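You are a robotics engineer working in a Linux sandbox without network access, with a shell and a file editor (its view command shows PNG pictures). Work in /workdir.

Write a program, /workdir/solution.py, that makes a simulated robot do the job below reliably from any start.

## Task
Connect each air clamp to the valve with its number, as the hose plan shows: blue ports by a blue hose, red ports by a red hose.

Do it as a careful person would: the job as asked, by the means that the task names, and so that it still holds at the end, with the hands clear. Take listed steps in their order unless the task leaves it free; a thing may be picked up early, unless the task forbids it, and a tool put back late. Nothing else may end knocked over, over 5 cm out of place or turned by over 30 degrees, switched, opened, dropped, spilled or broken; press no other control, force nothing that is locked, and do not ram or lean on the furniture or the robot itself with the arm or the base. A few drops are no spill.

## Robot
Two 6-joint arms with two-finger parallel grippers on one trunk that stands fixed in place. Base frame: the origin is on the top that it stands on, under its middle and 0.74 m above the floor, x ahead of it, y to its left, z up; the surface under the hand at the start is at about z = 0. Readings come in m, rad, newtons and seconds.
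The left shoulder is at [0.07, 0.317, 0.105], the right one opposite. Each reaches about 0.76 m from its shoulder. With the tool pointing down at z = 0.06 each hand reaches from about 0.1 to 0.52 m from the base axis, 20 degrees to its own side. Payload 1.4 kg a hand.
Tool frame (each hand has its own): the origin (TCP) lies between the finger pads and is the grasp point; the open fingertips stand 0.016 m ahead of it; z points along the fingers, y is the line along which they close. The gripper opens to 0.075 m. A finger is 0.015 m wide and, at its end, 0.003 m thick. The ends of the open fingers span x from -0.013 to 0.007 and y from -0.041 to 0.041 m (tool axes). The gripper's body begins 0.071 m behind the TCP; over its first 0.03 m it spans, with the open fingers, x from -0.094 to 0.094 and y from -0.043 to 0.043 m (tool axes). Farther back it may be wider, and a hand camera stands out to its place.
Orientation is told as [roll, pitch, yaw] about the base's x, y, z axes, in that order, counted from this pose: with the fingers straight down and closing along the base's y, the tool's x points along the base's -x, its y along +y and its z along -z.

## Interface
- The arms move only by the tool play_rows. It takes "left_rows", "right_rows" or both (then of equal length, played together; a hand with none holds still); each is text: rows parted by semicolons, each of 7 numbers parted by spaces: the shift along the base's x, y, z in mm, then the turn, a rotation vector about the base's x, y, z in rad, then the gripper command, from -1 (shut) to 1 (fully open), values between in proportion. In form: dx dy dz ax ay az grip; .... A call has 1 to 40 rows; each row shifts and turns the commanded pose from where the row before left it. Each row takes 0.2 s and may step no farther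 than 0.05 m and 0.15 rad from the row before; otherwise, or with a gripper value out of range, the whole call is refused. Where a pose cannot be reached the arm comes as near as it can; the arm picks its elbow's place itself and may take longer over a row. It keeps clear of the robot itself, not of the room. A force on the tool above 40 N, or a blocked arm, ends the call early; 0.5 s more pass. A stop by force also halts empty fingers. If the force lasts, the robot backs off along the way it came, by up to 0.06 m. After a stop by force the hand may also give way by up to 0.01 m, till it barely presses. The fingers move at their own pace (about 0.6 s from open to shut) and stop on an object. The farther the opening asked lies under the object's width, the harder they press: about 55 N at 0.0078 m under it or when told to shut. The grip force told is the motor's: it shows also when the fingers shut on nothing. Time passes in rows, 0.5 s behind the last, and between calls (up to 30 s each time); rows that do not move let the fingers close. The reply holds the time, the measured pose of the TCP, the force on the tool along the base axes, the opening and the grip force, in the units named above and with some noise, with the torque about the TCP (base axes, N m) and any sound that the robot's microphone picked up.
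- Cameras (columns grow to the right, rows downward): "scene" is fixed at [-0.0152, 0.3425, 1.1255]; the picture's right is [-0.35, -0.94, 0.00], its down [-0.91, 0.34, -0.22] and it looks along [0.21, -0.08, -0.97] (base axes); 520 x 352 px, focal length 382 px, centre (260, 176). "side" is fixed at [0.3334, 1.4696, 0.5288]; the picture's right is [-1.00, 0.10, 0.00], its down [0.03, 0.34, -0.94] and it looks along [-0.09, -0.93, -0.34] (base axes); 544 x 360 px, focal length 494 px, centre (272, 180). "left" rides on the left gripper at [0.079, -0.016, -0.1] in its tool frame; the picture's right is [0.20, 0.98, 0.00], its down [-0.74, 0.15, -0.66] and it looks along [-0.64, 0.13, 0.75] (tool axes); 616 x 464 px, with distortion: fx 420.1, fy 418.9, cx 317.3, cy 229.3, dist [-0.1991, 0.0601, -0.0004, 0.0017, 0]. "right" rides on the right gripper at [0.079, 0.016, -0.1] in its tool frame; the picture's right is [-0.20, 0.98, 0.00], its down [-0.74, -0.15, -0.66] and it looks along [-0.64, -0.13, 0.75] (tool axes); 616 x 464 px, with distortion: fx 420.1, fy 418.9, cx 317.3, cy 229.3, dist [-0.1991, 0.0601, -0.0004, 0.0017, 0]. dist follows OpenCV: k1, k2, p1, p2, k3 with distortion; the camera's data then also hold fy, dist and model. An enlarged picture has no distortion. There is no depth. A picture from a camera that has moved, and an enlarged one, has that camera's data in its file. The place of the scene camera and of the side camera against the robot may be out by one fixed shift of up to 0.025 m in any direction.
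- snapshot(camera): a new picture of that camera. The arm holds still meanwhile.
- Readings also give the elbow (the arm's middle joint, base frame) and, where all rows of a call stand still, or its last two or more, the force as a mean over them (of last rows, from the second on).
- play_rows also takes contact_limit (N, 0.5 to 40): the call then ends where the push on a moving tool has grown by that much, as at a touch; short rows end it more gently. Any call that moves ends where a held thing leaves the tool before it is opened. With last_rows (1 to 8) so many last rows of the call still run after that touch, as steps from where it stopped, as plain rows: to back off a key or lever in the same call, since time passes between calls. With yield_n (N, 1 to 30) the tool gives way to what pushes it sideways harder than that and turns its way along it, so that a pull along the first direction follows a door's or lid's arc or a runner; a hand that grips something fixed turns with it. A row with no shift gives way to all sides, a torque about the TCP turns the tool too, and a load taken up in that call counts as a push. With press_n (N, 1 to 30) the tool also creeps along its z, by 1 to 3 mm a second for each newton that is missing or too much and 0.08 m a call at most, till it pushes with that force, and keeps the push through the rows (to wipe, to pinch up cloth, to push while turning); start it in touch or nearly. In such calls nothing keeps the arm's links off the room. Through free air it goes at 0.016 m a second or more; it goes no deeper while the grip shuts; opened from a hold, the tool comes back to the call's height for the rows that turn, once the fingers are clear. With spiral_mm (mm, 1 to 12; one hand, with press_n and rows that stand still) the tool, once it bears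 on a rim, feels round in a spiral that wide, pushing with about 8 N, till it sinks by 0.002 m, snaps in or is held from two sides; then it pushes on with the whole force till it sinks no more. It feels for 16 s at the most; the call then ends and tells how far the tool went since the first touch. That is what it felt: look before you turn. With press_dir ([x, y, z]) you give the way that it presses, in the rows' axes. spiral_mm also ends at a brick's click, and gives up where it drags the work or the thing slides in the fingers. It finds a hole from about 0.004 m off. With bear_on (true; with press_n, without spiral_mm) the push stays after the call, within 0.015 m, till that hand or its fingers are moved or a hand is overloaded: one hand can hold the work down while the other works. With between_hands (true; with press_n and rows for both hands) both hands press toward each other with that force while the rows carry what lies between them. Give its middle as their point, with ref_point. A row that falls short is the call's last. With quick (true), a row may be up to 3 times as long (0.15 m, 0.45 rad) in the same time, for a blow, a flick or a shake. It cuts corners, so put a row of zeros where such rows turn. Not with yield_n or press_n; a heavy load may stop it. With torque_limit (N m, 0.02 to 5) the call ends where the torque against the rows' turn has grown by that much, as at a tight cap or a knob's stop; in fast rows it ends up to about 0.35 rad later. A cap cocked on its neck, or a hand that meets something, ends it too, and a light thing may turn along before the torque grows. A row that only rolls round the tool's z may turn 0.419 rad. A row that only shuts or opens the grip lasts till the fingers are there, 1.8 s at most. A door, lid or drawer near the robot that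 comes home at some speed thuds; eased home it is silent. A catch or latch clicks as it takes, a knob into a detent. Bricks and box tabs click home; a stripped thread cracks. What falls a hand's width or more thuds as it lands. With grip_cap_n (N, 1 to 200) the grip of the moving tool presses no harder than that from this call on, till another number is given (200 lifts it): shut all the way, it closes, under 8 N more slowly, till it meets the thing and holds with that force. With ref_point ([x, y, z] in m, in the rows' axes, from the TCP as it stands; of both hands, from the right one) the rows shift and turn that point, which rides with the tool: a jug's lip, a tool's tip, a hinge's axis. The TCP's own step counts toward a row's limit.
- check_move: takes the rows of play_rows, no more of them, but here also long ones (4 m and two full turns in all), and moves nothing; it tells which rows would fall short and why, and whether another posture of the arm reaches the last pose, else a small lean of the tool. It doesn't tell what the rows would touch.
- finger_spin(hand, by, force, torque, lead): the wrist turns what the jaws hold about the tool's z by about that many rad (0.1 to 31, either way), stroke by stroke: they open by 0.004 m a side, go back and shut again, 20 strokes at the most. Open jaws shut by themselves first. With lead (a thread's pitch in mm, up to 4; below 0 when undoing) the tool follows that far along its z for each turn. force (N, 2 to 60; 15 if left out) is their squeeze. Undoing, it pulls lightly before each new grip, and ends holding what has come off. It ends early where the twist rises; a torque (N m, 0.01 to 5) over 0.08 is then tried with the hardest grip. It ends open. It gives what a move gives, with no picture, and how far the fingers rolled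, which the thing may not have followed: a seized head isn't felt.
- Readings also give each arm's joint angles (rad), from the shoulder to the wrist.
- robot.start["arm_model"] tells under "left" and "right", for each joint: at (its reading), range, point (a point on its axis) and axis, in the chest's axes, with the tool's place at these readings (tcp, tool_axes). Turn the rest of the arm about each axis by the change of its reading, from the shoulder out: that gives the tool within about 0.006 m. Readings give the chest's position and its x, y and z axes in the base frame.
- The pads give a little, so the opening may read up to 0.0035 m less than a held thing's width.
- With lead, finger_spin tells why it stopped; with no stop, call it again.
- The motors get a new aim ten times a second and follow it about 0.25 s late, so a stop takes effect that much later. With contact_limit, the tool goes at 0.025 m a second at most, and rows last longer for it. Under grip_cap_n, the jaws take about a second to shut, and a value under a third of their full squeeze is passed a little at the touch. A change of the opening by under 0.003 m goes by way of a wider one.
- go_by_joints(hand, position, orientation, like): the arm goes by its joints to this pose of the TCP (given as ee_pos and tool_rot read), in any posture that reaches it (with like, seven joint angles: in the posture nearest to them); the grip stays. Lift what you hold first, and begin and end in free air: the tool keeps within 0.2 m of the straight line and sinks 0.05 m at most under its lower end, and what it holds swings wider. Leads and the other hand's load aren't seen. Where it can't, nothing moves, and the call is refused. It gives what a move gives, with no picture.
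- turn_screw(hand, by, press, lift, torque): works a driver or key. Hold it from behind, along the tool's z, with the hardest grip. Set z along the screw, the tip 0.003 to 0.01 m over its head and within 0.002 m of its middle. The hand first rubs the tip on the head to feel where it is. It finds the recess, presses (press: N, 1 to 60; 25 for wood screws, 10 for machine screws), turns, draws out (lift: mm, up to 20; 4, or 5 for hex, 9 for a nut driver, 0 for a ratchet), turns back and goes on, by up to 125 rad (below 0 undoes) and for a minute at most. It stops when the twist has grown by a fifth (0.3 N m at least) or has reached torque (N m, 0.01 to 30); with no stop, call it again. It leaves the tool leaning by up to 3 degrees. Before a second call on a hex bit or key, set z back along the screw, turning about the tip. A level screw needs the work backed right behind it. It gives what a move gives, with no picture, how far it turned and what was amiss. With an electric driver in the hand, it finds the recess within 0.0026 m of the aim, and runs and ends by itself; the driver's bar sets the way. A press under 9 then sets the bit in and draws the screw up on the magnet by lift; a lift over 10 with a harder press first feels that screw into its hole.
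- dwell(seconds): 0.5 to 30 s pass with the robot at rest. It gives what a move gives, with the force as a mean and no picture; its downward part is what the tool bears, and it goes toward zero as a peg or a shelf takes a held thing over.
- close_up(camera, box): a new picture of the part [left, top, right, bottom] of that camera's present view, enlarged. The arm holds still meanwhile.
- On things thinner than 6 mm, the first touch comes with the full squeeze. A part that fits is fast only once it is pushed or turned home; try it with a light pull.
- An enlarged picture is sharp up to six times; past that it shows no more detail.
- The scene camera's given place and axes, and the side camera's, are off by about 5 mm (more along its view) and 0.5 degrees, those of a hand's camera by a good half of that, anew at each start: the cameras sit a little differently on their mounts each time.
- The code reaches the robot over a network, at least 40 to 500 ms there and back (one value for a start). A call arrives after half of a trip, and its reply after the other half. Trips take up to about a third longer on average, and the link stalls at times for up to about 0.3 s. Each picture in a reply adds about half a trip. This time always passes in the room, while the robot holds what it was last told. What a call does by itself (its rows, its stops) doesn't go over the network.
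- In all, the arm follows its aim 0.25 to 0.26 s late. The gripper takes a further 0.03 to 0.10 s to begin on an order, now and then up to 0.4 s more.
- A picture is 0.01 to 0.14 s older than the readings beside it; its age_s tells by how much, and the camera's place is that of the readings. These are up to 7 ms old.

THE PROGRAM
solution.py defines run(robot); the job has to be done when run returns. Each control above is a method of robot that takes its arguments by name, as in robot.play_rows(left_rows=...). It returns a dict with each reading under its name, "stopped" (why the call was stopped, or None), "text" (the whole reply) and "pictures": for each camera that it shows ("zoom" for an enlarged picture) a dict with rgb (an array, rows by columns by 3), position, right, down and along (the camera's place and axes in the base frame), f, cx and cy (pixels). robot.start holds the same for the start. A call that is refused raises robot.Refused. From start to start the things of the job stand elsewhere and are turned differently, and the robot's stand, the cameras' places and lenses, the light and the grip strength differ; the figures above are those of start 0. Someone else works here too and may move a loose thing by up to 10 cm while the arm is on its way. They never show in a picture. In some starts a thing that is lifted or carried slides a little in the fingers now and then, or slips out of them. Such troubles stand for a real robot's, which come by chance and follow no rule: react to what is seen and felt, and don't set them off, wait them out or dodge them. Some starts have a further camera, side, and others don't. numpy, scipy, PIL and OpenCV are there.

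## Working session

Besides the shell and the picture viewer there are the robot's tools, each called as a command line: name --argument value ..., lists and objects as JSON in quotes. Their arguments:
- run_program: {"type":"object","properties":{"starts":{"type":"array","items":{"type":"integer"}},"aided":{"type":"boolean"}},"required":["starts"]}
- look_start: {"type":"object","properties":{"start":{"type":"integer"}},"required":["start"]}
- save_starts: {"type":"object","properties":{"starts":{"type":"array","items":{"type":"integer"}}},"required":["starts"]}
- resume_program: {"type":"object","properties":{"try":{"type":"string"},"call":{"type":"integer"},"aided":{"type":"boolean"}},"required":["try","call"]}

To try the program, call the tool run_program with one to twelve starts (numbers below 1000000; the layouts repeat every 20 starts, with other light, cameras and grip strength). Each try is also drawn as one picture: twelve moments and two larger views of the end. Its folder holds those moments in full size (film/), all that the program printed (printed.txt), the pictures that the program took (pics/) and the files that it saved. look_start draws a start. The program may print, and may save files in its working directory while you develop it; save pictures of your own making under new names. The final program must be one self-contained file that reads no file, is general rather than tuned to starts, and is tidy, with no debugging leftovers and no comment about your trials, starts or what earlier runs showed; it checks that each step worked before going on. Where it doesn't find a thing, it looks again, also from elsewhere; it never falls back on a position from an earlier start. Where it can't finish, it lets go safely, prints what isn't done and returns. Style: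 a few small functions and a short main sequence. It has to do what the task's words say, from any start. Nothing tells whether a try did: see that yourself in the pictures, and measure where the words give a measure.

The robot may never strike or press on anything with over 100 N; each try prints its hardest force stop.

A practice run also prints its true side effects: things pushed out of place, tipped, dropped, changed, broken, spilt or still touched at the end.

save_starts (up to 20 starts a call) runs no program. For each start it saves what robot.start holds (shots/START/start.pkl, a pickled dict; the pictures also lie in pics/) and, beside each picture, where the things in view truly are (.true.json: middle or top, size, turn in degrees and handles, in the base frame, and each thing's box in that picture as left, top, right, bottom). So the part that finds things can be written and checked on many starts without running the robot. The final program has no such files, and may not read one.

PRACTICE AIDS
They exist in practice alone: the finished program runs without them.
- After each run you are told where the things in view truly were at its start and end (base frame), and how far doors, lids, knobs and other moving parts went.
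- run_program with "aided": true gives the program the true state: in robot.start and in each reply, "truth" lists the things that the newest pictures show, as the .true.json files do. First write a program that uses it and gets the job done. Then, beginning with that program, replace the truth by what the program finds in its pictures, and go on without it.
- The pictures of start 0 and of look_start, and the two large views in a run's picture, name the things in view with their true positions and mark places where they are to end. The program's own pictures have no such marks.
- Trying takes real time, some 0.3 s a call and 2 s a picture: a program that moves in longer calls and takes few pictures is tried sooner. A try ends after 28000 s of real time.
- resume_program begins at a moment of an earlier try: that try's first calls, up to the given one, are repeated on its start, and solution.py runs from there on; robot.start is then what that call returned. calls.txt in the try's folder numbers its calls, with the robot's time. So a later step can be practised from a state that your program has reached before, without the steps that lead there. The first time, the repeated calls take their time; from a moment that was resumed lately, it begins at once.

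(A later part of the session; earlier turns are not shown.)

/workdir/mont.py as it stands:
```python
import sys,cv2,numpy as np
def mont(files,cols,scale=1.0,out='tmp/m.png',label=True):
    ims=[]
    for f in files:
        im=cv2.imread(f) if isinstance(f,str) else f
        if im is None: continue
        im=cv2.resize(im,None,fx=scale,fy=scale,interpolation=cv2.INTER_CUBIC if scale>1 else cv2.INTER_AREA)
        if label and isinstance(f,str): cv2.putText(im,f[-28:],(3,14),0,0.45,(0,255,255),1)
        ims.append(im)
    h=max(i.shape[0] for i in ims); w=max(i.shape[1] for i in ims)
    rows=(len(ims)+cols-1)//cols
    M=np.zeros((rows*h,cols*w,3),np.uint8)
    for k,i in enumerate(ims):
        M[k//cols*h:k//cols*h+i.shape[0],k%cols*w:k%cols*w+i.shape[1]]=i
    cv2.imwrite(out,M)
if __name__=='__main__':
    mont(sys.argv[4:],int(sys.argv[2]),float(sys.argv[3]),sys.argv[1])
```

```bash
cd /workdir && cat src/d_steps.py
```

```text
def ball(centre, radius):
    return centre + radius * np.r_[np.eye(3), -np.eye(3)]


def side_of(key):
    return np.sign(2.5 - key[1])


def other_end(key):
    return ("valve" if key[0] == "clamp" else "clamp", *key[1:])


def seated(key):
    return Plug(key[2], PORTS[key] + (TIP - DEPTH) * UP, -UP)


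def swivel(held):
    """The angle of a held plug against the fingers: positive with its tip on the camera's side."""
    return np.arctan2(held.axis[0], held.axis[2])


def tip_of(plug):
    return plug.centre + TIP * plug.axis


def loose_plugs(arm, view, middle, half, colour, least=0.63):
    """The plugs of this colour in the picture that stand in no port."""
    places = [seated(key).centre for key in arm.filled if key[2] == colour]
    return [plug for plug in spot_plugs(view, middle, half, colour, least)
            if all(np.linalg.norm(view.along_ray(plug.centre, place[2]) - place) > 0.012 for place in places)]


def area(middle, half_length, heights=(0,)):
    return np.array([middle * [1, 1, 0] + (x * half_length, y, z) for x in (-1, -0.5, 0, 0.5, 1) for y in (-0.05, 0, 0.05) for z in heights])


def survey(arm, points, views, distance):
    """Adds a picture of the points to the views, and the loose plugs in it to those that the arm knows of."""
    views.append(arm.look_at(points + arm.dice.normal(0, 0.008, 3), distance, views))
    found = [plug for colour in ("blue", "red") for plug in loose_plugs(arm, views[-1], points.mean(0) * [1, 1, 0], 0.25, colour)]
    arm.loose += [plug for plug in found if all(apart(plug, other) > 0.006 for other in arm.loose)]
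    dev.log("survey", " ".join("%s(%.0f,%.0f,%.0f)%.0f" % (p.colour[0], *(p.centre * 1000), np.degrees(azimuth(p.axis))) for p in found))  #D


def free_plug(arm, key):
    """A plug of a hose of the port's colour on the port's side: of the hose nearest to the middle, the one nearer to the valves."""
    side, views = side_of(key), []
    first = 0 if key[1] in (1, 4) else {"red": 0.15, "blue": -0.16}[key[2]]
    for x, y in sorted(LOOKOUTS, key=lambda place: np.hypot(place[0] - first, 2 * (place[1] - 0.26))):
        survey(arm, area(np.array([x, side * y, 0]), 0.1), views, 0.35)
        plugs = [plug for plug in arm.loose if plug.colour == key[2] and side * plug.centre[1] > -0.1 * (height(plug.centre) > 0)]
        if plugs:
            nearest = min(plugs, key=lambda plug: abs(plug.centre[0]))
            return max(plugs, key=lambda plug: plug.centre[0] - (apart(plug, nearest) > 0.06) + 2 * bool(grasp_pose(arm, plug, fussy=True)))
    raise Failed("no plug was found for it")


def follow_hose(arm, plug, side):
    """Looks at a plug's hose from one place after another till it is traced to its other plug. Gives what trace gives."""
    views, points = [], area(plug.centre + side * 0.05 * Y, 0.14, (0.01, 0.1))
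    survey(arm, points, views, 0.36)
    for _ in range(5):
        survey(arm, points, views, 0.36 if len(views) < 4 else 0.3)
        course, sure, end = trace(arm, views, plug)
        if end and len(views) > 2:
            break
        if sure.mean() > 0.5:
            points = np.r_[course[::4], course[-1:]]
    return course, sure, end


def seat(R):
    """How a plug that lies on the ground comes to sit between fingers that touch the ground beside it."""
    down = -R[..., 2, :]
    axis = unit(np.cross(Y, down))
    return Plug(None, UP * (((down @ CORNERS.T).max(-1) - REST) / down[..., 2])[..., None] + (0.0015 - 0.004 * down[..., :1].clip(max=0)) * axis, axis)


def gap_for(skew):
    """How wide the fingers open for a plug that lies askew by this angle."""
    return 2 * SLEEVE_R / np.cos(skew) + 0.015 * np.tan(np.abs(skew)) + 0.008


def grasp_pose(arm, plug, loath=0.1, fussy=False):
    """A pose that takes the plug by its sleeve, as well in line with it and leaning as far toward its tip as the hand can."""
    skew, tilt = (20, 10) if fussy else (65, 30)
    skews, leans, tilts = DEG * np.mgrid[-skew:skew + 1:5, -47.5:33:5, -tilt:tilt + 1:10].reshape(3, -1)
    R, error = attitude(azimuth(plug.axis) + skews, leans, tilts), np.clip(plug.centre[2] - height(plug.centre) - REST, -0.005, 0.005) * UP
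    p = plug.centre - error - np.einsum("nij,nj->ni", R, seat(R).centre) + 0.02 * np.sin(skews)[:, None] ** 2 * R[:, :, 0] * [1, 1, 0]
    cost = np.abs(skews) + 4 * skews ** 2 + 2 * np.abs(tilts) - 1.0 * leans + loath * Rotation.from_matrix(R @ arm.pose()[1].T).magnitude()
    pose = arm.choose(p, R, cost, opening=gap_for(skews))
    return pose and (pose[0] + error, pose[1])


def measure_lying(arm, plug):
    """Looks closely at a plug that lies in view."""
    view = arm.look(ball(plug.centre, 0.05))
    near = [other for other in loose_plugs(arm, view, plug.centre, 0.045, plug.colour, 0.45) if apart(other, plug) < 0.025]
    dev.dump("lying", (view.picture, view.eye, view.axes, plug, dev.S["truth"], arm.errors))  #D
    guess = min(near, key=lambda other: apart(other, plug), default=plug)
    guesses = [guess._replace(axis=unit(guess.axis * [1, 1, 0] + slope * UP)) for slope in (0, -0.6, 0.4)]
    plug, support = fit_plug(view, guesses, plug_outline, lambda c, a: np.c_[(c - guess.centre) / [0.01, 0.01, 0.003], a[:, 2] / 0.15])
    dev.log("lying", plug.centre * 1000, plug.axis, support, len(near), dev.truth(arm, plug))  #D
    if support < 0.35 and not near:
        raise Failed("the plug is not where it was")
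    return plug if support > 0.35 else guess


def measure_held(arm, points=np.zeros((0, 3))):
    """Measures how the plug sits between the fingers. The picture also shows the points."""
    (p, R), (eye, axes), held = arm.pose(), arm.lens(), arm.held
    view, across = arm.look(np.r_[ball(p + R @ (held.centre + 0.005 * X), 0.03), points]), np.cross(Y, held.axis)
    dev.dump("held", (view.picture, *arm.lens(), held, dev.S["truth"], arm.errors, arm.pose()))  #D
    for slides, changes in (([0], (0, -20, 20)), ((-0.007, 0.007), (0, -25, 25))):
        guesses = [Plug(held.colour, held.centre + slide * held.axis, turn(Y, change * DEG) @ held.axis) for slide in slides for change in changes]
        seen, support = fit_plug(View(view.picture, eye, axes), guesses, held_outline, lambda c, a: np.c_[
            (c - held.centre * [1, 0, 1]) / [0.005, 0.001, 0.005], (c - held.centre) @ across / 0.0005, a[:, 1] / 0.02])
        dev.log("held", seen.centre * 1000, "phi %.0f was %.0f" % (np.degrees(swivel(seen)), np.degrees(swivel(held))), "support", support, dev.truth(arm, seen, True))  #D
        if support > 0.3:
            arm.held = seen._replace(axis=held.axis if abs(swivel(seen) - swivel(held)) < 3 * DEG else seen.axis)
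            return view
    raise Failed("the plug is not seen between the fingers")


def take(arm, held, R):
    """Shuts the fingers on the plug that lies between them like held, lifts it and sees how it sits."""
    arm.grip(0, grip_cap_n=200)
    if not 0.011 < arm.width < 0.0165:
        raise Failed("the fingers did not close on the plug")
    arm.held = held
    arm.shift(0.04 * unit(UP - R[2, 1] * R[:, 1]), step=0.02)
    measure_held(arm)


def hover(arm, plug):
    """Brings the open fingers over a lying plug and looks at it. Gives the plug and the pose that takes it."""
    pose, arm.opening = grasp_pose(arm, plug), 0.036
    for looks in range(3):
        if not pose:
            break
        p, R = pose
        above = p + (0.035 + 0.5 * (height(p, 0.035) - height(p))) * unit(UP - R[2, 1] * R[:, 1])
        arm.travel(above, R, level=0.1 if looks else 0.19)
        plug = measure_lying(arm, plug)
        pose = grasp_pose(arm, plug, 1.5)
        if pose and np.linalg.norm(pose[0] - p) < 0.025 and Rotation.from_matrix(pose[1] @ R.T).magnitude() < 16 * DEG:
            return plug, *pose
    raise Failed("the plug is out of reach")


def pick(arm, plug):
    """Takes a lying plug by its sleeve and lifts it. One that lies against an edge or another plug is first drawn away from it."""
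    plug, p, R = hover(arm, plug)
    skew, across = np.arcsin(abs(plug.axis @ R[:, 1])), unit(R[:, 1] * [1, 1, 0])
    arm.grip(min(gap_for(skew), 0.075))
    arm.settle(p + 0.017 * unit(UP - R[2, 1] * R[:, 1]), R, contact_limit=15)
    arm.touch_down(p, R)
    dev.log("touch", (arm.pose()[0] - p) * 1000, arm.pose()[0][2] * 1000, "skew %.0f lean %.0f tilt %.0f" % (np.degrees(skew), *np.degrees(np.arcsin(R[2, :2]))))  #D
    edges = [max([height(finger, 0.006)] + [0.013 for other in arm.loose if np.linalg.norm(other.centre - finger) < 0.013])
             for finger in (plug.centre + way * arm.opening / 2 * across for way in (1, -1))]
    if edges[0] != edges[1] and (arm.opening + 0.003) * abs(R[2, 1]) < 0.011:
        away = np.sign(edges[1] - edges[0]) * across
        arm.shift(0.012 * away - 0.002 * UP, step=0.004)
        p = p + 0.014 * away
        arm.touch_down(p, R)
        dev.log("raked", (arm.pose()[0] - p) * 1000)  #D
    if abs(R[2, 1]) > 0.1:
        arm.push(arm.pose()[0], R, -4 * UP, step=0.01)
    if arm.pose()[0][2] > p[2] + 0.007:
        raise Failed("a finger could not get down beside the plug")
    take(arm, seat(R)._replace(colour=plug.colour), R)


def well_held(arm):
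    """Whether the plug is nearly enough in line with the fingers to be pushed into a port."""
    if swivel(arm.held) < 35 * DEG or not -0.004 < (arm.held.centre - PAD) @ arm.held.axis < 0.011:
        raise Failed("the plug does not sit well between the fingers")
    return swivel(arm.held) < 76 * DEG


def swivelled(held, axis):
    """The held plug after it has turned between the pads to this axis."""
    return held._replace(centre=held.centre + (PAD - held.centre) @ held.axis * (held.axis - axis), axis=axis)


def table_spots(arm, key):
    """Places and headings for a plug on the port's side of the table, with a cost for what is in the way there."""
    x, y, headings = np.mgrid[-0.2:0.15:0.02, 0.23:0.36:0.02, 0:2 * np.pi:10 * DEG].reshape(3, -1)
    spots, ways = np.c_[x, side_of(key) * y, np.full(len(x), REST)], turn(UP, headings) @ X
    cost = 100 * (height(spots + 0.02 * ways, 0.015) + height(spots - 0.02 * ways, 0.015))
    for other in arm.loose:
        cost += sum(weight * np.maximum(0.045 - np.linalg.norm(spots - back * ways - other.centre, axis=1), 0) for back, weight in ((0, 150), (0.05, 40)))
    if other_end(key) in arm.filled:
        cost += 50 * np.maximum(np.linalg.norm(spots - PORTS[other_end(key)], axis=1) - 0.26, 0)
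    return spots, headings, cost


def tow(arm, key, course, sure):
    """Takes a hose a little behind its loose plug, where its course begins, and lays that end out on the open table."""
    steps, backs, leans, tilts = np.mgrid[4:len(course) - 18, 0:2, -30:31:15, -15:16:15].reshape(4, -1)
    points, ways = course[steps], unit(course[steps - 2] - course[steps + 2])
    R = attitude(azimuth(ways) + np.pi * backs, leans * DEG, tilts * DEG)
    p = np.maximum(points, (height(points, 0.01) + REST)[:, None] * UP - [1, 1, 0]) - R @ PAD
    cost = 0.1 * np.abs(steps - 7) + np.abs(ways[:, 2]) + DEG * (np.abs(leans) + 2 * np.abs(tilts)) + 10 * ~sure[steps] + arm.dice.normal(0, 0.1, len(p))
    cost += 30 * np.maximum(height(points, 0.016) - points[:, 2], 0) + 10 * (height(points, 0.01) > points[:, 2] + 0.012) + arm.strain(p, R, opening=0.028)
    if cost.min() > 10:
        raise Failed("its hose is out of reach")
    step, p, R, way, lean = (values[cost.argmin()] for values in (steps, p, R, ways, leans))
    dev.log("tow", step, course[0] * 1000, "at", p * 1000, "way %.0f slope %.2f" % (np.degrees(azimuth(way)), way[2]), "h%.0f b%.0f" % (np.degrees(azimuth(R[:, 0])), lean), cost.min())  #D
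    arm.opening = 0.028
    arm.travel(p + 0.04 * UP, R)
    arm.settle(p + 0.025 * UP, R, contact_limit=15)
    dev.save("tow", arm.look().rgb)  #D
    arm.touch_down(p, R)
    arm.grip(0, grip_cap_n=6)
    dev.log("hose width", arm.width * 1000, (arm.pose()[0] - p) * 1000)  #D
    if arm.width < 0.001:
        raise Failed("the fingers did not close on the hose")
    spots, headings, cost = table_spots(arm, key)
    turns = wrap(headings - azimuth(way))
    targets, axes = spots - STRIDE * step * turn(UP, headings) @ X + 0.008 * UP, turn(UP, turns) @ R
    goal = np.array([-0.06, side_of(key) * 0.27, 0]) + arm.dice.normal(0, 0.015, 3)
    cost += 12 * np.linalg.norm(spots - goal, axis=1) + np.abs(wrap(headings + side_of(key) * 120 * DEG)) + 10 * (np.abs(turns) > 110 * DEG)
    cost += 100 * np.maximum(np.linalg.norm(targets - course[-1], axis=1) - STRIDE * (len(course) - step - 10), 0)
    pose = arm.choose(targets - axes @ PAD, axes, cost)
    if pose:
        dev.log("tow to", pose[0] * 1000, "h%.0f" % np.degrees(azimuth(pose[1][:, 0])))  #D
        arm.travel(*pose, level=0.06 + min(STRIDE * step, 0.08))
        dev.save("towed", arm.look().rgb)  #D
        dev.log("hose width", arm.width * 1000)  #D
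    let_go(arm, key)


def lay(arm, key, stray=0.0):
    """Lays the held plug flat on a free spot of the table where the hand can lean over it. Gives the hand's attitude."""
    held, (here, axes), (spots, headings, cost) = arm.held, arm.pose(), table_spots(arm, key)
    flat, leaning = attitude(headings, np.clip(90 * DEG - swivel(held), -40 * DEG, LEAN)), attitude(headings, LEAN)
    cost += 12 * np.linalg.norm(spots - here - arm.dice.normal(0, stray, 3), axis=1) + np.abs(wrap(headings - azimuth(axes @ held.axis)))
    cost += 40 * np.maximum(-0.08 - spots[:, 0], 0) * (key[1] in (1, 4))
    pose = arm.choose(spots - flat @ held.centre + 0.003 * UP, flat, cost + arm.strain(spots - leaning @ seat(leaning[0]).centre, leaning))
    if not pose:
        raise Failed("there is no room to set the plug down")
    p, R = pose
    arm.travel(p + 0.017 * UP, R, level=0.07 if abs(here[1]) > 0.2 else 0.18)
    for aside in (0.02, 0.02, 0):
        arm.touch_down(p - 0.003 * UP, R)
        dev.log("set down", p * 1000, "h%.0f" % np.degrees(azimuth(R[:, 0])), (arm.pose()[0] - p) * 1000)  #D
        if arm.pose()[0][2] < p[2] + 0.006 or not aside:
            return R
        arm.move(p + 0.02 * UP, R, step=0.01)
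        p = p + aside * unit(np.sign(R[0, 1]) * R[:, 1] + 0.3 * side_of(key) * Y)
        arm.move(p + 0.017 * UP, R, step=0.01)


def reseat(arm, key, stray):
    """Brings the plug more in line with the fingers: they loosen and lean over while it lies on the table, and take it anew."""
    flat = lay(arm, key, stray)
    attitudes = attitude(azimuth(flat[:, 0]), np.linspace(np.arcsin(flat[2, 0]), LEAN, 6))
    spot, R = arm.pose()[0] + flat @ seat(flat).centre, attitudes[-1]
    held = seat(R)._replace(colour=key[2])
    arm.grip(0, grip_cap_n=8)
    arm.follow([arm.posture(spot - A @ seat(A).centre, A) for A in attitudes])
    arm.touch_down(spot - R @ held.centre - 0.002 * UP, R)
    arm.grip(0.019)
    plug = measure_lying(arm, Plug(key[2], arm.pose()[0] + R @ (held.centre + 0.003 * held.axis), R @ held.axis))
    p = plug.centre - R @ held.centre
    dev.log("reseat", (p - arm.pose()[0]) @ attitude(azimuth(R[:, 0])) * [1000, 1000, -1000])  #D
    arm.move(p + 0.003 * UP, R, step=0.004)
    arm.touch_down(p - 0.002 * UP, R)
    take(arm, held, R)


def downward(R, slope):
    """A step down that also goes to the camera's side by slope."""
    return slope * unit(R[..., 0] * [1, 1, 0]) - UP


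def tilt_of(held, R):
    return swivel(held) + np.arcsin(R[2, 0])


def port_attitude(arm, key, held, shunned):
    """The hand's attitude at a port: leaning so that the held plug stands as upright as there is room for."""
    headings, leans = DEG * np.mgrid[0:360:5, 20:61:2.5].reshape(2, -1)
    R, tilts = attitude(headings, -leans), swivel(held) - leans
    p = PORTS[key] - DEPTH * UP - np.einsum("nij,nj->ni", R, tip_of(swivelled(held, -R[..., 2, :])))
    cost = 4 * np.abs(tilts - 4 * DEG) + 0.7 * np.abs(wrap(headings - HEADING[key[0]][key[1]] * DEG))
    cost += sum(2 * np.exp(-(wrap(headings - heading) / 0.4) ** 2) for heading in shunned)
    pose = arm.choose(p, R, np.where(arm.joints(p - 0.05 * R[:, :, 2], R)[1] > 0.03, cost, np.inf), 0.008)
    if not pose:
        raise Failed("the port is out of reach")
    return pose[1]


def standing(arm, key):
    """The plug that stands in this port, how high it is over its seat, and the share of its outline that the picture bears out."""
    view = arm.look(ball(PORTS[key] + 0.015 * UP, 0.03))
    port = fit_ring(view, key)[0]
    home = port + (TIP - DEPTH) * UP
    guesses = [Plug(key[2], home + rise * UP, -UP) for rise in (0, 0.006)]
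    plug, support = fit_plug(view, guesses, held_outline if arm.held else plug_outline, lambda c, a: np.c_[(c - home) / [0.001, 0.001, 0.01], a[:, :2] / 0.07])
    dev.log("gap" if arm.held else "standing", key, (plug.centre - home) * 1000, support)  #D
    return plug, plug.centre[2] - home[2], support


def straighten(arm, R):
    """Swivels the plug, whose tip is caught in the port, upright between the loosened fingers."""
    held = swivelled(arm.held, -R[..., 2, :])
    p = arm.pose()[0] + R @ (tip_of(arm.held) - tip_of(held))
    arm.grip(0, grip_cap_n=15)
    arm.push(p, R, 8 * downward(R, 0.9))
    dev.log("pivot", (arm.pose()[0] - p) @ attitude(azimuth(R[:, 0])) * [1000, 1000, -1000])  #D
    arm.grip(0, grip_cap_n=200)
    arm.push(arm.pose()[0], R, 8 * downward(R, 0.2))
    arm.held = held
    measure_held(arm)


def enter(arm, port, R):
    """Sets the plug's tip onto the port, presses lightly and stands the plug upright. Tells whether it went in."""
    p, slope = port - R @ tip_of(arm.held), np.tan(tilt_of(arm.held, R))
    arm.settle(p - 0.006 * downward(R, 0.12), R)
    arm.heard -= {"snap"}
    arm.off = lambda: (arm.pose()[0] + R @ tip_of(arm.held) - port) @ attitude(azimuth(R[:, 0])) * [1000, 1000, -1000]  #D
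    dev.log("before", arm.off(), "tilt %.0f" % np.degrees(np.arccos(-(R @ arm.held.axis)[2])), "soft", 15)  #D
    arm.push(p + 0.002 * downward(R, 0.12), R, 0 * UP)
    dev.log("near", arm.off())  #D
    arm.push(arm.pose()[0], R, 5 * downward(R, 0.12))
    dev.log("caught", arm.off())  #D
    arm.push(arm.pose()[0], R, 8 * downward(R, slope), step=0.005)
    dev.log("press 9", arm.off())  #D
    for _ in range(2):
        if tilt_of(arm.held, R) > 10 * DEG:
            straighten(arm, R)
            dev.log("straight", arm.off())  #D
    return (arm.pose()[0] + R @ tip_of(arm.held))[2] < port[2] - 0.0055 and tilt_of(arm.held, R) < 15 * DEG


def press_home(arm, key, R):
    """Pushes the entered plug home, harder and rocking it if it binds. Tells whether it clicked or is seen to be home."""
    tip = tip_of(arm.held)
    place = (arm.pose()[0] + R @ tip) * [1, 1, 0] + (TOP - DEPTH) * UP
    for force, rock, sway in ((16, 0, 0), (21, 0, 0), (24, -2, 0), (24, 2, 3), (24, 1, -3)):
        A = R @ turn(Y, rock * DEG) @ turn(np.cross(Y, arm.held.axis), sway * DEG)
        stopped = arm.push(place - A @ tip, A, force * downward(R, 0.2), step=0.005)["stopped"]
        dev.log("press", force, rock, sway, arm.off(), arm.heard)  #D
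        if stopped or "snap" in arm.heard or (arm.pose()[0] + A @ tip)[2] > TOP - 0.01:
            break
    if not stopped:
        arm.push(place - A @ tip, A, -2 * UP, step=0.02)
    if "snap" in arm.heard:
        return True
    _, gap, support = standing(arm, key)
    return gap < 0.0015 and support > 0.4


def back_off(arm, R):
    arm.grip(0.026, grip_cap_n=200)
    arm.shift(-0.05 * R[:, 2], step=0.02)


def confirm(arm, key, R):
    """Looks from just behind it whether a plug is home, and tells. One that stands high is taken again and pressed."""
    for _ in range(3):
        plug, gap, support = standing(arm, key)
        if gap < 0.0013 and support > 0.4 or "snap" in arm.heard and support < 0.5:
            return True
        if support < 0.3:
            break
        held = Plug(key[2], PAD - 0.005 * R[2] + 0.002 * np.cross(Y, R[2]), -R[2])
        arm.settle(plug.centre - R @ held.centre, R, contact_limit=15)
        arm.grip(0)
        arm.held = held
        measure_held(arm)
        if not press_home(arm, key, R):
            break
        back_off(arm, R)
    return False


def recheck(arm, key):
    """Sees to a plug that a failed try may have left in the port. Tells whether one is home there."""
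    usual = Plug(key[2], PAD, turn(Y, 50 * DEG) @ UP)
    R = port_attitude(arm, key, usual, [HEADING[key[0]][key[1]] * DEG + arm.dice.normal(0, 0.3)])
    arm.opening = 0.026
    arm.travel(seated(key).centre - R @ (PAD + 0.055 * UP), R, level=LEVEL[key[0]])
    arm.heard -= {"snap"}
    return confirm(arm, key, R)


def plug_in(arm, key, port, R):
    """Pushes the held plug into the port seen at this place and lets go. Tells how far it got."""
    try:
        if not enter(arm, port, R):
            return "missed"
        if not press_home(arm, key, R):
            return "stuck"
    except Failed:
        if arm.held:
            raise
    back_off(arm, R)
    return "home" if confirm(arm, key, R) else "stuck"


def insert(arm, key):
    """Brings the held plug to its port and plugs it in. Tells whether its hold was good enough for that."""
    shunned, R, sweep = [], None, 0.04
    for ahead, aside in ((1, 0), (0, 0), (1, 1.5), (1, -1.5), (-1.5, 0), (3, 0), (-3, 0)):
        if not well_held(arm):
            return False
        before, R = R, port_attitude(arm, key, arm.held, shunned)
        p = PORTS[key] + 0.014 * UP - R @ tip_of(arm.held)
        if before is None or abs(wrap(azimuth(R[:, 0]) - azimuth(before[:, 0]))) > 0.3:
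            arm.travel(p - sweep * R[:, 2] + (0.04 - sweep) * UP, R, level=LEVEL[key[0]])
        arm.settle(p, R)
        port, sight = fit_ring(measure_held(arm, ball(PORTS[key], 0.02)), key)
        dev.log("ring", key, "h%.0f b%.0f" % (np.degrees(azimuth(R[:, 0])), np.degrees(np.arcsin(R[2, 0]))), (port - PORTS[key]) * 1000, sight)  #D
        if sight < 0.4 and len(shunned) < 2:
            shunned.append(azimuth(R[:, 0]))
        elif well_held(arm):
            outcome = plug_in(arm, key, (port if sight > 0.25 else PORTS[key]) + turn(UP, azimuth(R[:, 0])) @ [ahead, aside, 0] / 1000, R)
            if outcome == "home":
                return True
            dev.log("MISSED", outcome)  #D
            if not arm.held:
                break
            arm.push(arm.pose()[0], R, 0 * UP, step=0.02)
            arm.shift(0.025 * UP, step=0.01)
            measure_held(arm)
            if outcome == "stuck" or aside < 0:
                R, sweep = None, 0.02 - sweep
    raise Failed("the plug did not click in")
```

```bash
cd /workdir && cat src/z_main.py dev.py ed.py lg.sh sm.py views.py
```

```text
def let_go(arm, key):
    """Frees the hand. A plug that it holds is first laid on the table."""
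    try:
        if arm.held:
            lay(arm, key, 0.04)
    except Failed:
        pass
    arm.grip(0.03, grip_cap_n=200)
    arm.shift(0.04 * UP, step=0.02)


def fetch(arm, key):
    """Picks up a plug of the right hose for this port. One that lies awkwardly is first towed into the open."""
    tows, fumbled = 0, False
    for _ in range(6):
        arm.grip(0.075)
        arm.loose, hose = [], None
        if other_end(key) in arm.filled:
            course, sure, plug = follow_hose(arm, seated(other_end(key)), side_of(key))
            hose = course[::-1], sure[::-1]
        else:
            plug = free_plug(arm, key)
        arm.loose = [other for other in arm.loose if not plug or apart(other, plug) > 0.015]
        try:
            if plug and not fumbled and grasp_pose(arm, plug, fussy=tows % 3 < 2 and height(plug.centre, 0.025) > 0):
                fumbled = True
                return pick(arm, plug)
            tows, fumbled = tows + 1, False
            tow(arm, key, *hose or follow_hose(arm, plug, side_of(key))[:2])
        except Failed as reason:
            dev.log("FAILED", key, reason)  #D
            dev.side(arm, True)  #D
            let_go(arm, key)
    raise Failed("its plug could not be picked up")


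def connect(arm, key):
    """Fetches a plug and pushes it into this port, setting it right between the fingers where that is needed."""
    if not arm.held:
        fetch(arm, key)
    for stray in (0, 0.02, 0.04):
        if insert(arm, key):
            return
        reseat(arm, key, stray)
    if not insert(arm, key):
        raise Failed("its plug does not sit well between the fingers")


def inspect(arm):
    """Looks over all the ports from above for any that has lost its plug. Tells whether all are filled."""
    arm.grip(0.075)
    views = []
    for group in ("clamp", (1, 2)), ("valve", (1, 2, 3, 4)), ("clamp", (3, 4)):
        for _ in range(2):
            views.append(arm.look_at(np.array([port for (kind, n, _), port in PORTS.items() if kind == group[0] and n in group[1]]), 0.3, views))
            dev.save("top", views[-1].rgb)  #D
            arm.filled -= {key for key in arm.filled if any(score > 0.72 for _, score in find_rings(views[-1], PORTS[key], 0.008, key[2]))}
    arm.heard -= {"pop"}
    dev.log("inspected", len(arm.filled))  #D
    return len(arm.filled) == len(PORTS)


def fill_ports(arm):
    """Fills the ports one after another, those of a half-connected hose first, and tries again where it fails."""
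    failed = set()
    for _ in range(45):
        key = min(ORDER, key=lambda key: (key in arm.filled, other_end(key) not in arm.filled))
        key = dev.subset(arm, ORDER, key, other_end)  #D
        if key is None: return  #D
        try:
            if key not in arm.filled and "pop" not in arm.heard:
                dev.checkpoint(arm, None, key)  #D
                if not (key in failed and recheck(arm, key)):
                    connect(arm, key)
                arm.filled.add(key)
            elif inspect(arm):
                return
        except (Failed, arm.robot.Refused) as reason:
            print(f"{key[0]} {key[1]}, {key[2]} port: {reason}")
            dev.log("FAILED", key, reason)  #D
            dev.side(arm, True)  #D
            failed.add(key)
            let_go(arm, key)


def run(robot):
    if robot.start["time"] > 1: return fill_ports(dev.resume(robot, Arm))  #D
    dev.S["cams"] = robot.start["pictures"]  #D
    arm = Arm(robot)
    try:
        calibrate(arm)
        fill_ports(arm)
    except (Failed, robot.Refused) as reason:
        print("Gave up:", reason)
    arm.grip(0.075)
    arm.shift(0.05 * UP)
    missing = [f"{kind} {n} {colour}" for kind, n, colour in ORDER if (kind, n, colour) not in arm.filled]
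    print("Not connected: " + ", ".join(missing) if missing else "All eight hoses are connected.")
    dev.side(arm, True)  #D
"""development logging"""
import numpy as np, cv2, pickle, os, time
np.set_printoptions(suppress=True,linewidth=200,precision=2)
S=dict(calls=0,t=0,truth=[],n=0)
def fmt(a):
    if isinstance(a,np.ndarray): return np.array2string(a,precision=2 if np.abs(a).max()<10 else 1,separator=' ')
    if isinstance(a,float): return '%.2f'%a
    return str(a)
def log(*a):
    with open('log.txt','a') as f: f.write('%4d %6.1f '%(S['calls'],S['t'])+' '.join(fmt(x) for x in a)+'\n')
def seen(arm,reply):
    S['calls']+=1; S['t']=reply.get('time',S['t'])
    if 'left_ee_pos' in reply: arm.note(reply)
    if 'heard' in reply['text']: log('HEARD',[l for l in reply['text'].split('\n') if 'heard' in l])
    S['truth']=reply.get('truth',[])
def played(arm,rows,options,r):
    S['calls']+=1; S['t']=r['time']; p,R=arm.pose()
    extra=[l[:140] for l in r['text'].split('\n') if not l.startswith(('time','stops so','stopped','left_','right_','chest','left joints'))]
    hd=np.degrees(np.arctan2(-R[0,1],R[1,1])); hd=(180+hd)%360
    log('   .',len(rows),'p',p*1000,'h%.0f b%.0f'%(hd,np.degrees(np.arcsin(R[2,0]))),'F',r['left_force'],'M',r['left_moment'],'w%.1f g%.0f'%(arm.width*1000,r['left_grip_force']),options or '',(r['stopped'] or '')[:90],' | '.join(extra))
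def save(name,im):
    os.makedirs('dbg',exist_ok=True); cv2.imwrite('dbg/%04d_%s.jpg'%(S['calls'],name),np.clip(im,0,255).astype(np.uint8)[:,:,::-1])
def dump(name,obj):
    os.makedirs('dbg',exist_ok=True); pickle.dump(obj,open('dbg/%04d_%s.pkl'%(S['calls'],name),'wb'))
def state(arm):
    pickle.dump({k:v for k,v in arm.__dict__.items() if k not in('robot','off')},open('state.pkl','wb'))
def drawfit(view,c,A,outline,support,name='fit'):
    im=np.clip(view.rgb*1.3,0,255).astype(np.uint8).copy()
    for p in view.project(c+outline((view.eye-c)@A)[0]@A.T): cv2.circle(im,tuple(int(v) for v in p.round()),1,(0,255,0),-1)
    for p in S.get('edges',[]) if S.get('offline') else []: cv2.circle(im,tuple(int(v) for v in p.round()),2,(255,0,255),-1)
    cv2.putText(im,'%d s%.2f'%(S['calls'],support),(5,im.shape[0]-8),0,0.7,(255,255,0),2)
    S['im']=im
    if not S.get('offline'): save(name,im)
def truth(arm,plug,held=False):
    T=[t for t in S['truth'] if 'plug' in t['name']]
    if not T: return ''
    c,a=plug.centre,plug.axis
    if held: p,R=arm.pose(); c,a=p+R@c,R@a
    e=arm.errors; k=np.array([[np.cos(e[15]),-np.sin(e[15]),0],[np.sin(e[15]),np.cos(e[15]),0],[0,0,1]]); w=k@c+e[12:15]
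    t=min(T,key=lambda t:np.linalg.norm(t['centre']-w))
    return 'TRUE %s yaw %s tilt %s | true-mine %s mine %s'%(t['centre'],t.get('yaw'),t.get('tilt'),fmt((t['centre']-w-0.0065*(k@a))*1000),'%.0f/%.0f'%(np.degrees(np.arctan2(a[1],a[0])+e[15])-90,np.degrees(np.arccos(-a[2]))))
def side(arm,wide=False):
    cams=S['cams']
    for name in (('side','scene') if wide else ('side',)):
        if name not in cams: continue
        c=cams[name]; X=(np.array([0,0,0.05]) if wide else arm.pose()[0])+arm.errors[12:15]; d=X-c['position']; z=d@c['along']
        u=np.array([d@c['right']/z*c['f']+c['cx'],d@c['down']/z*c['f']+c['cy']]); h=c['f']*(0.24 if wide else 0.06)/z; H,W=c['rgb'].shape[:2]
        box=[max(0,u[0]-1.5*h),max(0,u[1]-h),min(W,u[0]+1.5*h),min(H,u[1]+h)]
        try: r=arm.robot.close_up(camera=name,box=[int(b) for b in box])
        except Exception as e: continue
        S['calls']+=1; save(name+('W' if wide else ''),r['pictures']['zoom']['rgb'])
LIMIT=int(open('/workdir/limit.txt').read())
def checkpoint(arm,spares,key):
    log('=====',key); os.makedirs('ck',exist_ok=True)
    pickle.dump(({k:v for k,v in arm.__dict__.items() if k not in('robot','off')},spares,{k:S[k] for k in('calls','t','cams')}),open('ck/%04d.pkl'%S['calls'],'wb'))
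def resume(robot,Arm):
    d,spares,s=pickle.load(open('/workdir/'+open('/workdir/resume.txt').read().strip(),'rb')); arm=Arm.__new__(Arm); arm.__dict__.update(d); arm.robot=robot; S.update(s)
    return arm
def subset(arm,ORDER,key,other_end):
    if S['t']>TIME: return None
    if (FIRST,LIMIT)==(0,16): return key
    m=[k for k in ORDER[FIRST:LIMIT] if k not in arm.filled]
    return min(m,key=lambda k:other_end(k) not in arm.filled,default=None)
def true_plug(arm,near):
    """true sleeve centre (fixture frame), tilt; aided only"""
    if not S.get('aided'): return None
    r=arm.robot.snapshot(camera='left'); seen(arm,r); e=arm.errors; K=np.array([[np.cos(e[15]),-np.sin(e[15]),0],[np.sin(e[15]),np.cos(e[15]),0],[0,0,1]])
    T=[t for t in r['truth'] if 'plug' in t['name']]
    if not T: return None
    t=min(T,key=lambda t:np.linalg.norm(t['centre']-(K@near+e[12:15])))
    return '%s tilt %s'%(fmt((K.T@(t['centre']-e[12:15]))*1000),t['tilt'])

def followed(arm,path,reply,start):
    with open('moves.txt','a') as f: f.write(' '.join('%.5f'%v for v in (S['calls'],bool(reply['stopped']),start is not None,*path[0],*path[-2],*path[-1],*arm.q))+'\n')
def judge(arm,PORTS):
    if not S.get('aided') or LIMIT<8: return
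    T=[]
    for cam in ('scene','left'):
        T2=arm.robot.snapshot(camera=cam)['truth']
        if len(T2)>len(T): T=T2
    o=np.array([0.355,0.25,0]); hoses=[]
    for t in T:
        if t['name'].endswith('clamp hose'): hoses.append([t['name'][0]])
        elif 'plug' in t['name'] and hoses:
            c=np.array(t['centre']); k=min(PORTS,key=lambda k:np.linalg.norm(PORTS[k]+o-c)); d=np.linalg.norm((PORTS[k]+o-c)[:2])
            hoses[-1].append('%s%d%s:%.0f'%(k[0][0],k[1],k[2][0],c[2]*1000) if d<0.006 else '(%.0f,%.0f,%.0f)'%tuple((c-o)*1000))
    print(' | '.join(' '.join(h) for h in hoses))
def traced(arm,views,plug,course,ev,end,arrivals):
    best={}
    for m,c,e in arrivals:
        if e is not None: k=tuple((e.centre*1000).round()[:2]); best[k]=max(best.get(k,(-9,0)),(round(float(m),2),len(c)))
    log('trace',len(views),''.join('%d'%round(x) for x in ev[0][0]),'denied %.2f'%ev[1].mean(),'end',course[-1]*1000,' '.join('(%d,%d):%.2f/%d'%(*k,*v) for k,v in best.items()))
    ims=[]
    for v in views:
        im=v.rgb.clip(0,255).astype(np.uint8).copy()
        for i,(p,s) in enumerate(zip(v.project(course),ev[0][0])):
            cv2.circle(im,tuple(int(x) for x in p),2,(0,255,0) if s>1.5 else (255,255,0),-1)
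        ims.append(im)
    S['ims']=ims
    if S.get('offline'): return
    if len(views)>2: save('trace',np.hstack(ims))
    dump('trace',([(dict(v.picture,rgb=v.rgb.clip(0,255).astype(np.uint8)),v.eye,v.axes) for v in views[-1 if len(views)>2 else 0:]],plug,arm.loose,arm.unhidden>0.5))
TIME=1900; FIRST=0
def sub(f,a,b,n=1):
    s=open(f).read(); assert s.count(a)>=1,(f,a); open(f,'w').write(s.replace(a,b,n))
def between(f,a,b,new):
    s=open(f).read(); i=s.index(a); j=s.index(b,i) if b else len(s); open(f,'w').write(s[:i]+new+s[j:])
A,B,C,D,Z=['/workdir/src/%s.py'%n for n in('a_core','b_calib','c_plugs','d_steps','z_main')]
#!/bin/bash
# lg.sh run : non-move log lines
grep -v '^ *[0-9]* *[0-9.]*    \. ' /workdir/runs/$1/log.txt | grep -v ' errors ' | cut -c1-${2:-200}
import sys,glob,re
for run in sorted(glob.glob('/workdir/runs/%s*'%sys.argv[1])):
    try: L=[l for l in open(run+'/log.txt')]
    except: continue
    out=[];cur=None
    for l in L:
        w=l.split()
        if len(w)<3: continue
        if w[2]=='=====':
            k=re.findall(r"'(\w)\w+', (\d), '(\w)",l)[0]; k=''.join(k)
            if k!=cur: out.append(' '+k+'@'+w[0]+':'); cur=k
        elif not out: continue
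        elif w[2]=='touch':
            sk=float(l.split('skew')[1].split()[0]); out[-1]+='p' if sk<20 else 'P'
        elif w[2]=='tow' and w[3]!='to': out[-1]+='T'
        elif w[2]=='survey': out[-1]+='.'
        elif w[2]=='reseat': out[-1]+='r'
        elif w[2]=='MISSED': out[-1]+='m'
        elif w[2]=='press' and w[3]=='19' : out[-1]+='^'
        elif w[2]=='standing':
            z=float(re.findall(r'\[([^\]]*)\]',l)[0].split()[2]); out[-1]+='=' if z<2.5 else '=!%.0f'%z
        elif w[2]=='FAILED': out[-1]+='[%s]'%' '.join(l.split(')')[1].split()[-4:])
        if 'heard: ' in l and 'pop' in l: out[-1]+='<POP%s>'%w[0]
        if 'passed its limit' in l or 'blocked' in l: out[-1]+='<STOP%s>'%w[0]
        if 'thud' in l: out[-1]+='<thud>'
    print(run.split('/')[-1],L[-1].split()[1]+'s',''.join(out))
import sys,glob,pickle,json,cv2,numpy as np
import prog as P, dev
dev.S['offline']=True
def load(run):
    d=pickle.load(open(sorted(glob.glob(run+'/ck/*.pkl'))[0],'rb'))[0]
    arm=P.Arm.__new__(P.Arm); arm.__dict__.update(d)
    calls=[int(l.split()[0]) for l in open(run+'/calls.txt') if 'snapshot' in l or 'close_up' in l]
    pics=[f for f in sorted(glob.glob(run+'/pics/*.png'),key=lambda f:int(f.split('/')[-1].split('_')[0])) if not f.split('/')[-1].startswith('000_')]
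    assert len(calls)==len(pics),(len(calls),len(pics))
    return arm,dict(zip(calls,pics))
def view(arm,f):
    c=json.load(open(f[:-4]+'.json')); rgb=cv2.imread(f)[:,:,::-1]
    A=np.stack([c[k] for k in('right','down','along')],1); U,_,V=np.linalg.svd(A@arm.mount[1].T); R=U@V; p=np.array(c['position'])-R@arm.mount[0]
    q=arm.chain.joints(p,R); zoom='zoom' in f
    return arm.view(dict(c,rgb=cv2.GaussianBlur(rgb*arm.gain,(0,0),0.8 if zoom else 0.4)),q)
def filled_at(run,call):
    fs=[f for f in sorted(glob.glob(run+'/ck/*.pkl')) if int(f[-8:-4])<=call]
    return pickle.load(open(fs[-1],'rb'))[0]['filled']
```

```bash
cd /workdir && ls runs | tail -30; python3 sm.py 041; ls runs/041*213*/pics
```

```text
037_start110
037_start111
038_start200
038_start201
038_start202
038_start203
038_start204
038_start205
038_start206
038_start207
038_start208
038_start209
039_start200
039_start202
039_start208
039_start209
040_start200
040_start209
041_start210
041_start211
041_start212
041_start213
041_start214
041_start215
041_start216
041_start217
041_start218
041_start219
041_start222
041_start226
041_start210 1194.9s  c1r@12:.p= v1r@36:...p= c1b@68:.p= v1b@102:...p[well between the fingers]=...pr= c2r@171:.p= v2r@199:...Pm= c2b@250:.pm= v2b@288:...p= c4r@331:.pr= v4r@367:...prmm= c4b@441:.pr= v4b@485:...pr[well between the fingers]=...pr= c3r@584:.pr= v3r@628:...p= c3b@667:.pr= v3b@706:...p=
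041_start211 1162.8s  c1r@12:.p= v1r@45:...p= c1b@82:.p= v1b@114:...p= c2r@153:.p= v2r@186:...P= c2b@219:.p== v2b@253:...p= c4r@286:.pr= v4r@325:....pr= c4b@368:.prm= v4b@422:...p[well between the fingers]=...p===m[did not click in]=<POP527><STOP537>m= c3r@576:.pr= v3r@616:...P= c3b@654:.p= v3b@683:...pr=
041_start212 1399.7s  c1r@12:.p= v1r@41:...p= c1b@68:.pr[close on the plug]=.p= v1b@133:...prm= c2r@196:.p= v2r@223:...P=!3 c2b@254:.p= v2b@278:.....P[down beside the plug]...T[close on the hose]...P[down beside the plug][stopped on its way]=...P[down beside the plug]......T[close on the hose].....[stopped on its way][stopped on its way][stopped on its way][stopped on its way]=...P[down beside the plug]...T[close on the hose]...P[close on the plug]...T...p= c4r@532:.pr= v4r@576:...pr= c4b@626:.p[down beside the plug]....T.pr= v4b@704:...pr= c3r@753:.pr= v3r@798:...P= c3b@827:.pr[well between the fingers]=.p= v3b@888:...p<STOP915>==
041_start213 26.3s 
041_start214 1199.1s  c1r@12:.pr= v1r@51:....p= c1b@91:.pr= v1b@133:....pr= c2r@185:.p= v2r@220:...p= c2b@247:.p= v2b@274:....p= c4r@316:.pr= v4r@355:...pr= c4b@400:.pr<STOP451>m= v4b@467:...T...P[close on the plug]...T.....P= c3r@561:.pr= v3r@609:...P<STOP641>m[well between the fingers]=....p= c3b@688:.p= v3b@713:...P=
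041_start215 1029.7s  c1r@18:.p= v1r@50:...p= c1b@85:.p= v1b@114:...p= c2r@155:.pm= v2r@198:...P= c2b@227:.p= v2b@256:...p= c4r@287:.pr= v4r@330:...p= c4b@365:.pr= v4b@406:...T...pr= c3r@471:.prmm= v3r@540:...p= c3b@569:.p= v3b@599:...p=
041_start216 2103.0s  c1r@12:.pm= v1r@54:...pm= c1b@100:.pr= v1b@136:...P= c2r@178:.p= v2r@206:...p= c2b@237:..pr[close on the plug]=..p= v2b@305:......T[stopped on its way]......T<STOP351>[stopped on its way]......T[close on the hose]......T[close on the hose]......T[close on the hose]......T[not be picked up]=......T<POP459>......T......T[close on the hose]......T......T......T[close on the hose][not be picked up] v1b@579:......T...Prr[well between the fingers]=...p[close on the plug]....T......T...pr[well between the fingers]=....prrr[well between the fingers]=...p<thud>= v2b@861:=......T<STOP885>[stopped on its way]......T[stopped on its way]......T<POP937>......T......T[close on the hose]....prrr[well between the fingers]
041_start217 1034.4s  c1r@16:.p= v1r@47:...p= c1b@80:.pr= v1b@122:...p= c2r@160:.pr= v2r@203:...p= c2b@234:.p= v2b@262:...p= c4r@291:.pr= v4r@332:...p= c4b@372:.pr= v4b@412:...P= c3r@446:.<STOP452>[stopped on its way]<STOP458><POP461>....[is out of reach].pr= v4b@537:.....p= v3r@571:...p= c3b@599:.p= v3b@624:...p=
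041_start218 1219.9s  c1r@12:.p= v1r@42:...p= c1b@76:.pr= v1b@121:...p= c2r@156:.pr= v2r@213:...p= c2b@245:.p= v2b@274:...p<STOP307>mmmm<STOP362>m= c4r@387:.pr= v4r@429:...pr= c4b@473:.prm= v4b@524:...P= c3r@560:.prm= v3r@617:...P= c3b@648:.p= v3b@677:...p=
041_start219 1095.1s  c1r@12:.p= v1r@37:...p= c1b@71:.pr= v1b@107:...pr= c2r@148:.pr= v2r@188:...Pm= c2b@234:.p= v2b@258:......T[close on the hose]...p= c4r@309:.pr= v4r@346:...pr= c4b@387:.p= v4b@419:...P= c3r@448:.[is out of reach]....T.pr= v3r@526:...p= c3b@561:.p= v3b@590:...p=
041_start222 1398.2s  c1r@16:.p= v1r@45:...p= c1b@75:.pr= v1b@112:...p= c2r@148:.p= v2r@184:...p= c2b@215:.pm== v2b@259:...p= c4r@293:.p= v4r@322:...p= c4b@357:.pr= v4b@402:...pmmmm= c3r@486:.pr<POP515>= c4r@546:.....[not where it was].....T.....prmmmmmm[did not click in]=...pr= v3r@755:...p= c3b@793:.p= v3b@823:...pr=!4
041_start226 1981.4s  c1r@12:.pmmmm= v1r@97:...p= c1b@127:.p[down beside the plug]....T.p===m[did not click in]=<POP244><STOP255>mmmmm= v1b@329:......T...pr= c2r@397:.pr= v2r@436:...p= c2b@472:.pr= v2b@511:...pr= c4r@566:.pr= v4r@601:...p= c4b@639:.p= v4b@673:...pr= c3r@718:.[is out of reach]....T..p= v3r@780:...p= c3b@815:........T......T<STOP864><STOP867><STOP870>[stopped on its way].....P[down beside the plug]...........T[close on the hose].....P[close on the plug].......T<STOP984>[stopped on its way][not be picked up]=..pm<STOP1037>m=
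000_left.json
000_left.png
000_right.json
000_right.png
000_scene.json
000_scene.png
000_side.json
000_side.png
002_left.json
002_left.png
005_left.json
005_left.png
007_left.json
007_left.png
010_left.json
010_left.png
012_left.json
012_left.png
015_left.json
015_left.png
018_zoom.json
018_zoom.png
019_zoom.json
019_zoom.png
```

```bash
cd /workdir && python3 mont.py /tmp/m.png 3 0.8 runs/041_start213/pics/0{02,05,07,10,12,15}_left.png && cat runs/041_start213/log.txt | cut -c1-220
```

```text
   1    4.8    . 20 p [220.7 195.  190.7] h195 b-20 F [0.3, -0.4, 1.6] M [0.03, 0.01, 0.02] w74.7 g0   
   3    7.6    . 6 p [166.5 148.5 190.4] h165 b-21 F [0.2, -0.7, 0.8] M [0.0, 0.01, 0.02] w74.7 g0   
   5   11.2    . 10 p [260.1 264.4 190.3] h224 b-20 F [0.7, 0.0, -1.1] M [0.01, 0.0, -0.02] w74.7 g0   
   7   15.0    . 10 p [293.6 254.6 221.7] h165 b-19 F [-1.1, -0.4, -1.6] M [-0.01, 0.0, 0.03] w74.7 g0   
   9   18.5    . 9 p [134.4 106.5 256.5] h150 b-20 F [0.8, -0.4, 1.4] M [0.03, 0.03, 0.03] w74.7 g0   
  11   23.3    . 14 p [240.6 333.5 188.4] h240 b-29 F [1.1, -0.7, 1.8] M [-0.01, 0.0, -0.05] w74.7 g0   
  13   25.3    . 1 p [240.5 333.5 188.3] h240 b-29 F [0.9, 0.2, 1.4] M [-0.01, -0.01, 0.04] w74.7 g0   
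  14   26.3    . 2 p [241.5 333.5 235.9] h240 b-34 F [0.1, 0.0, -1.1] M [0.02, -0.03, -0.01] w74.7 g0   
```

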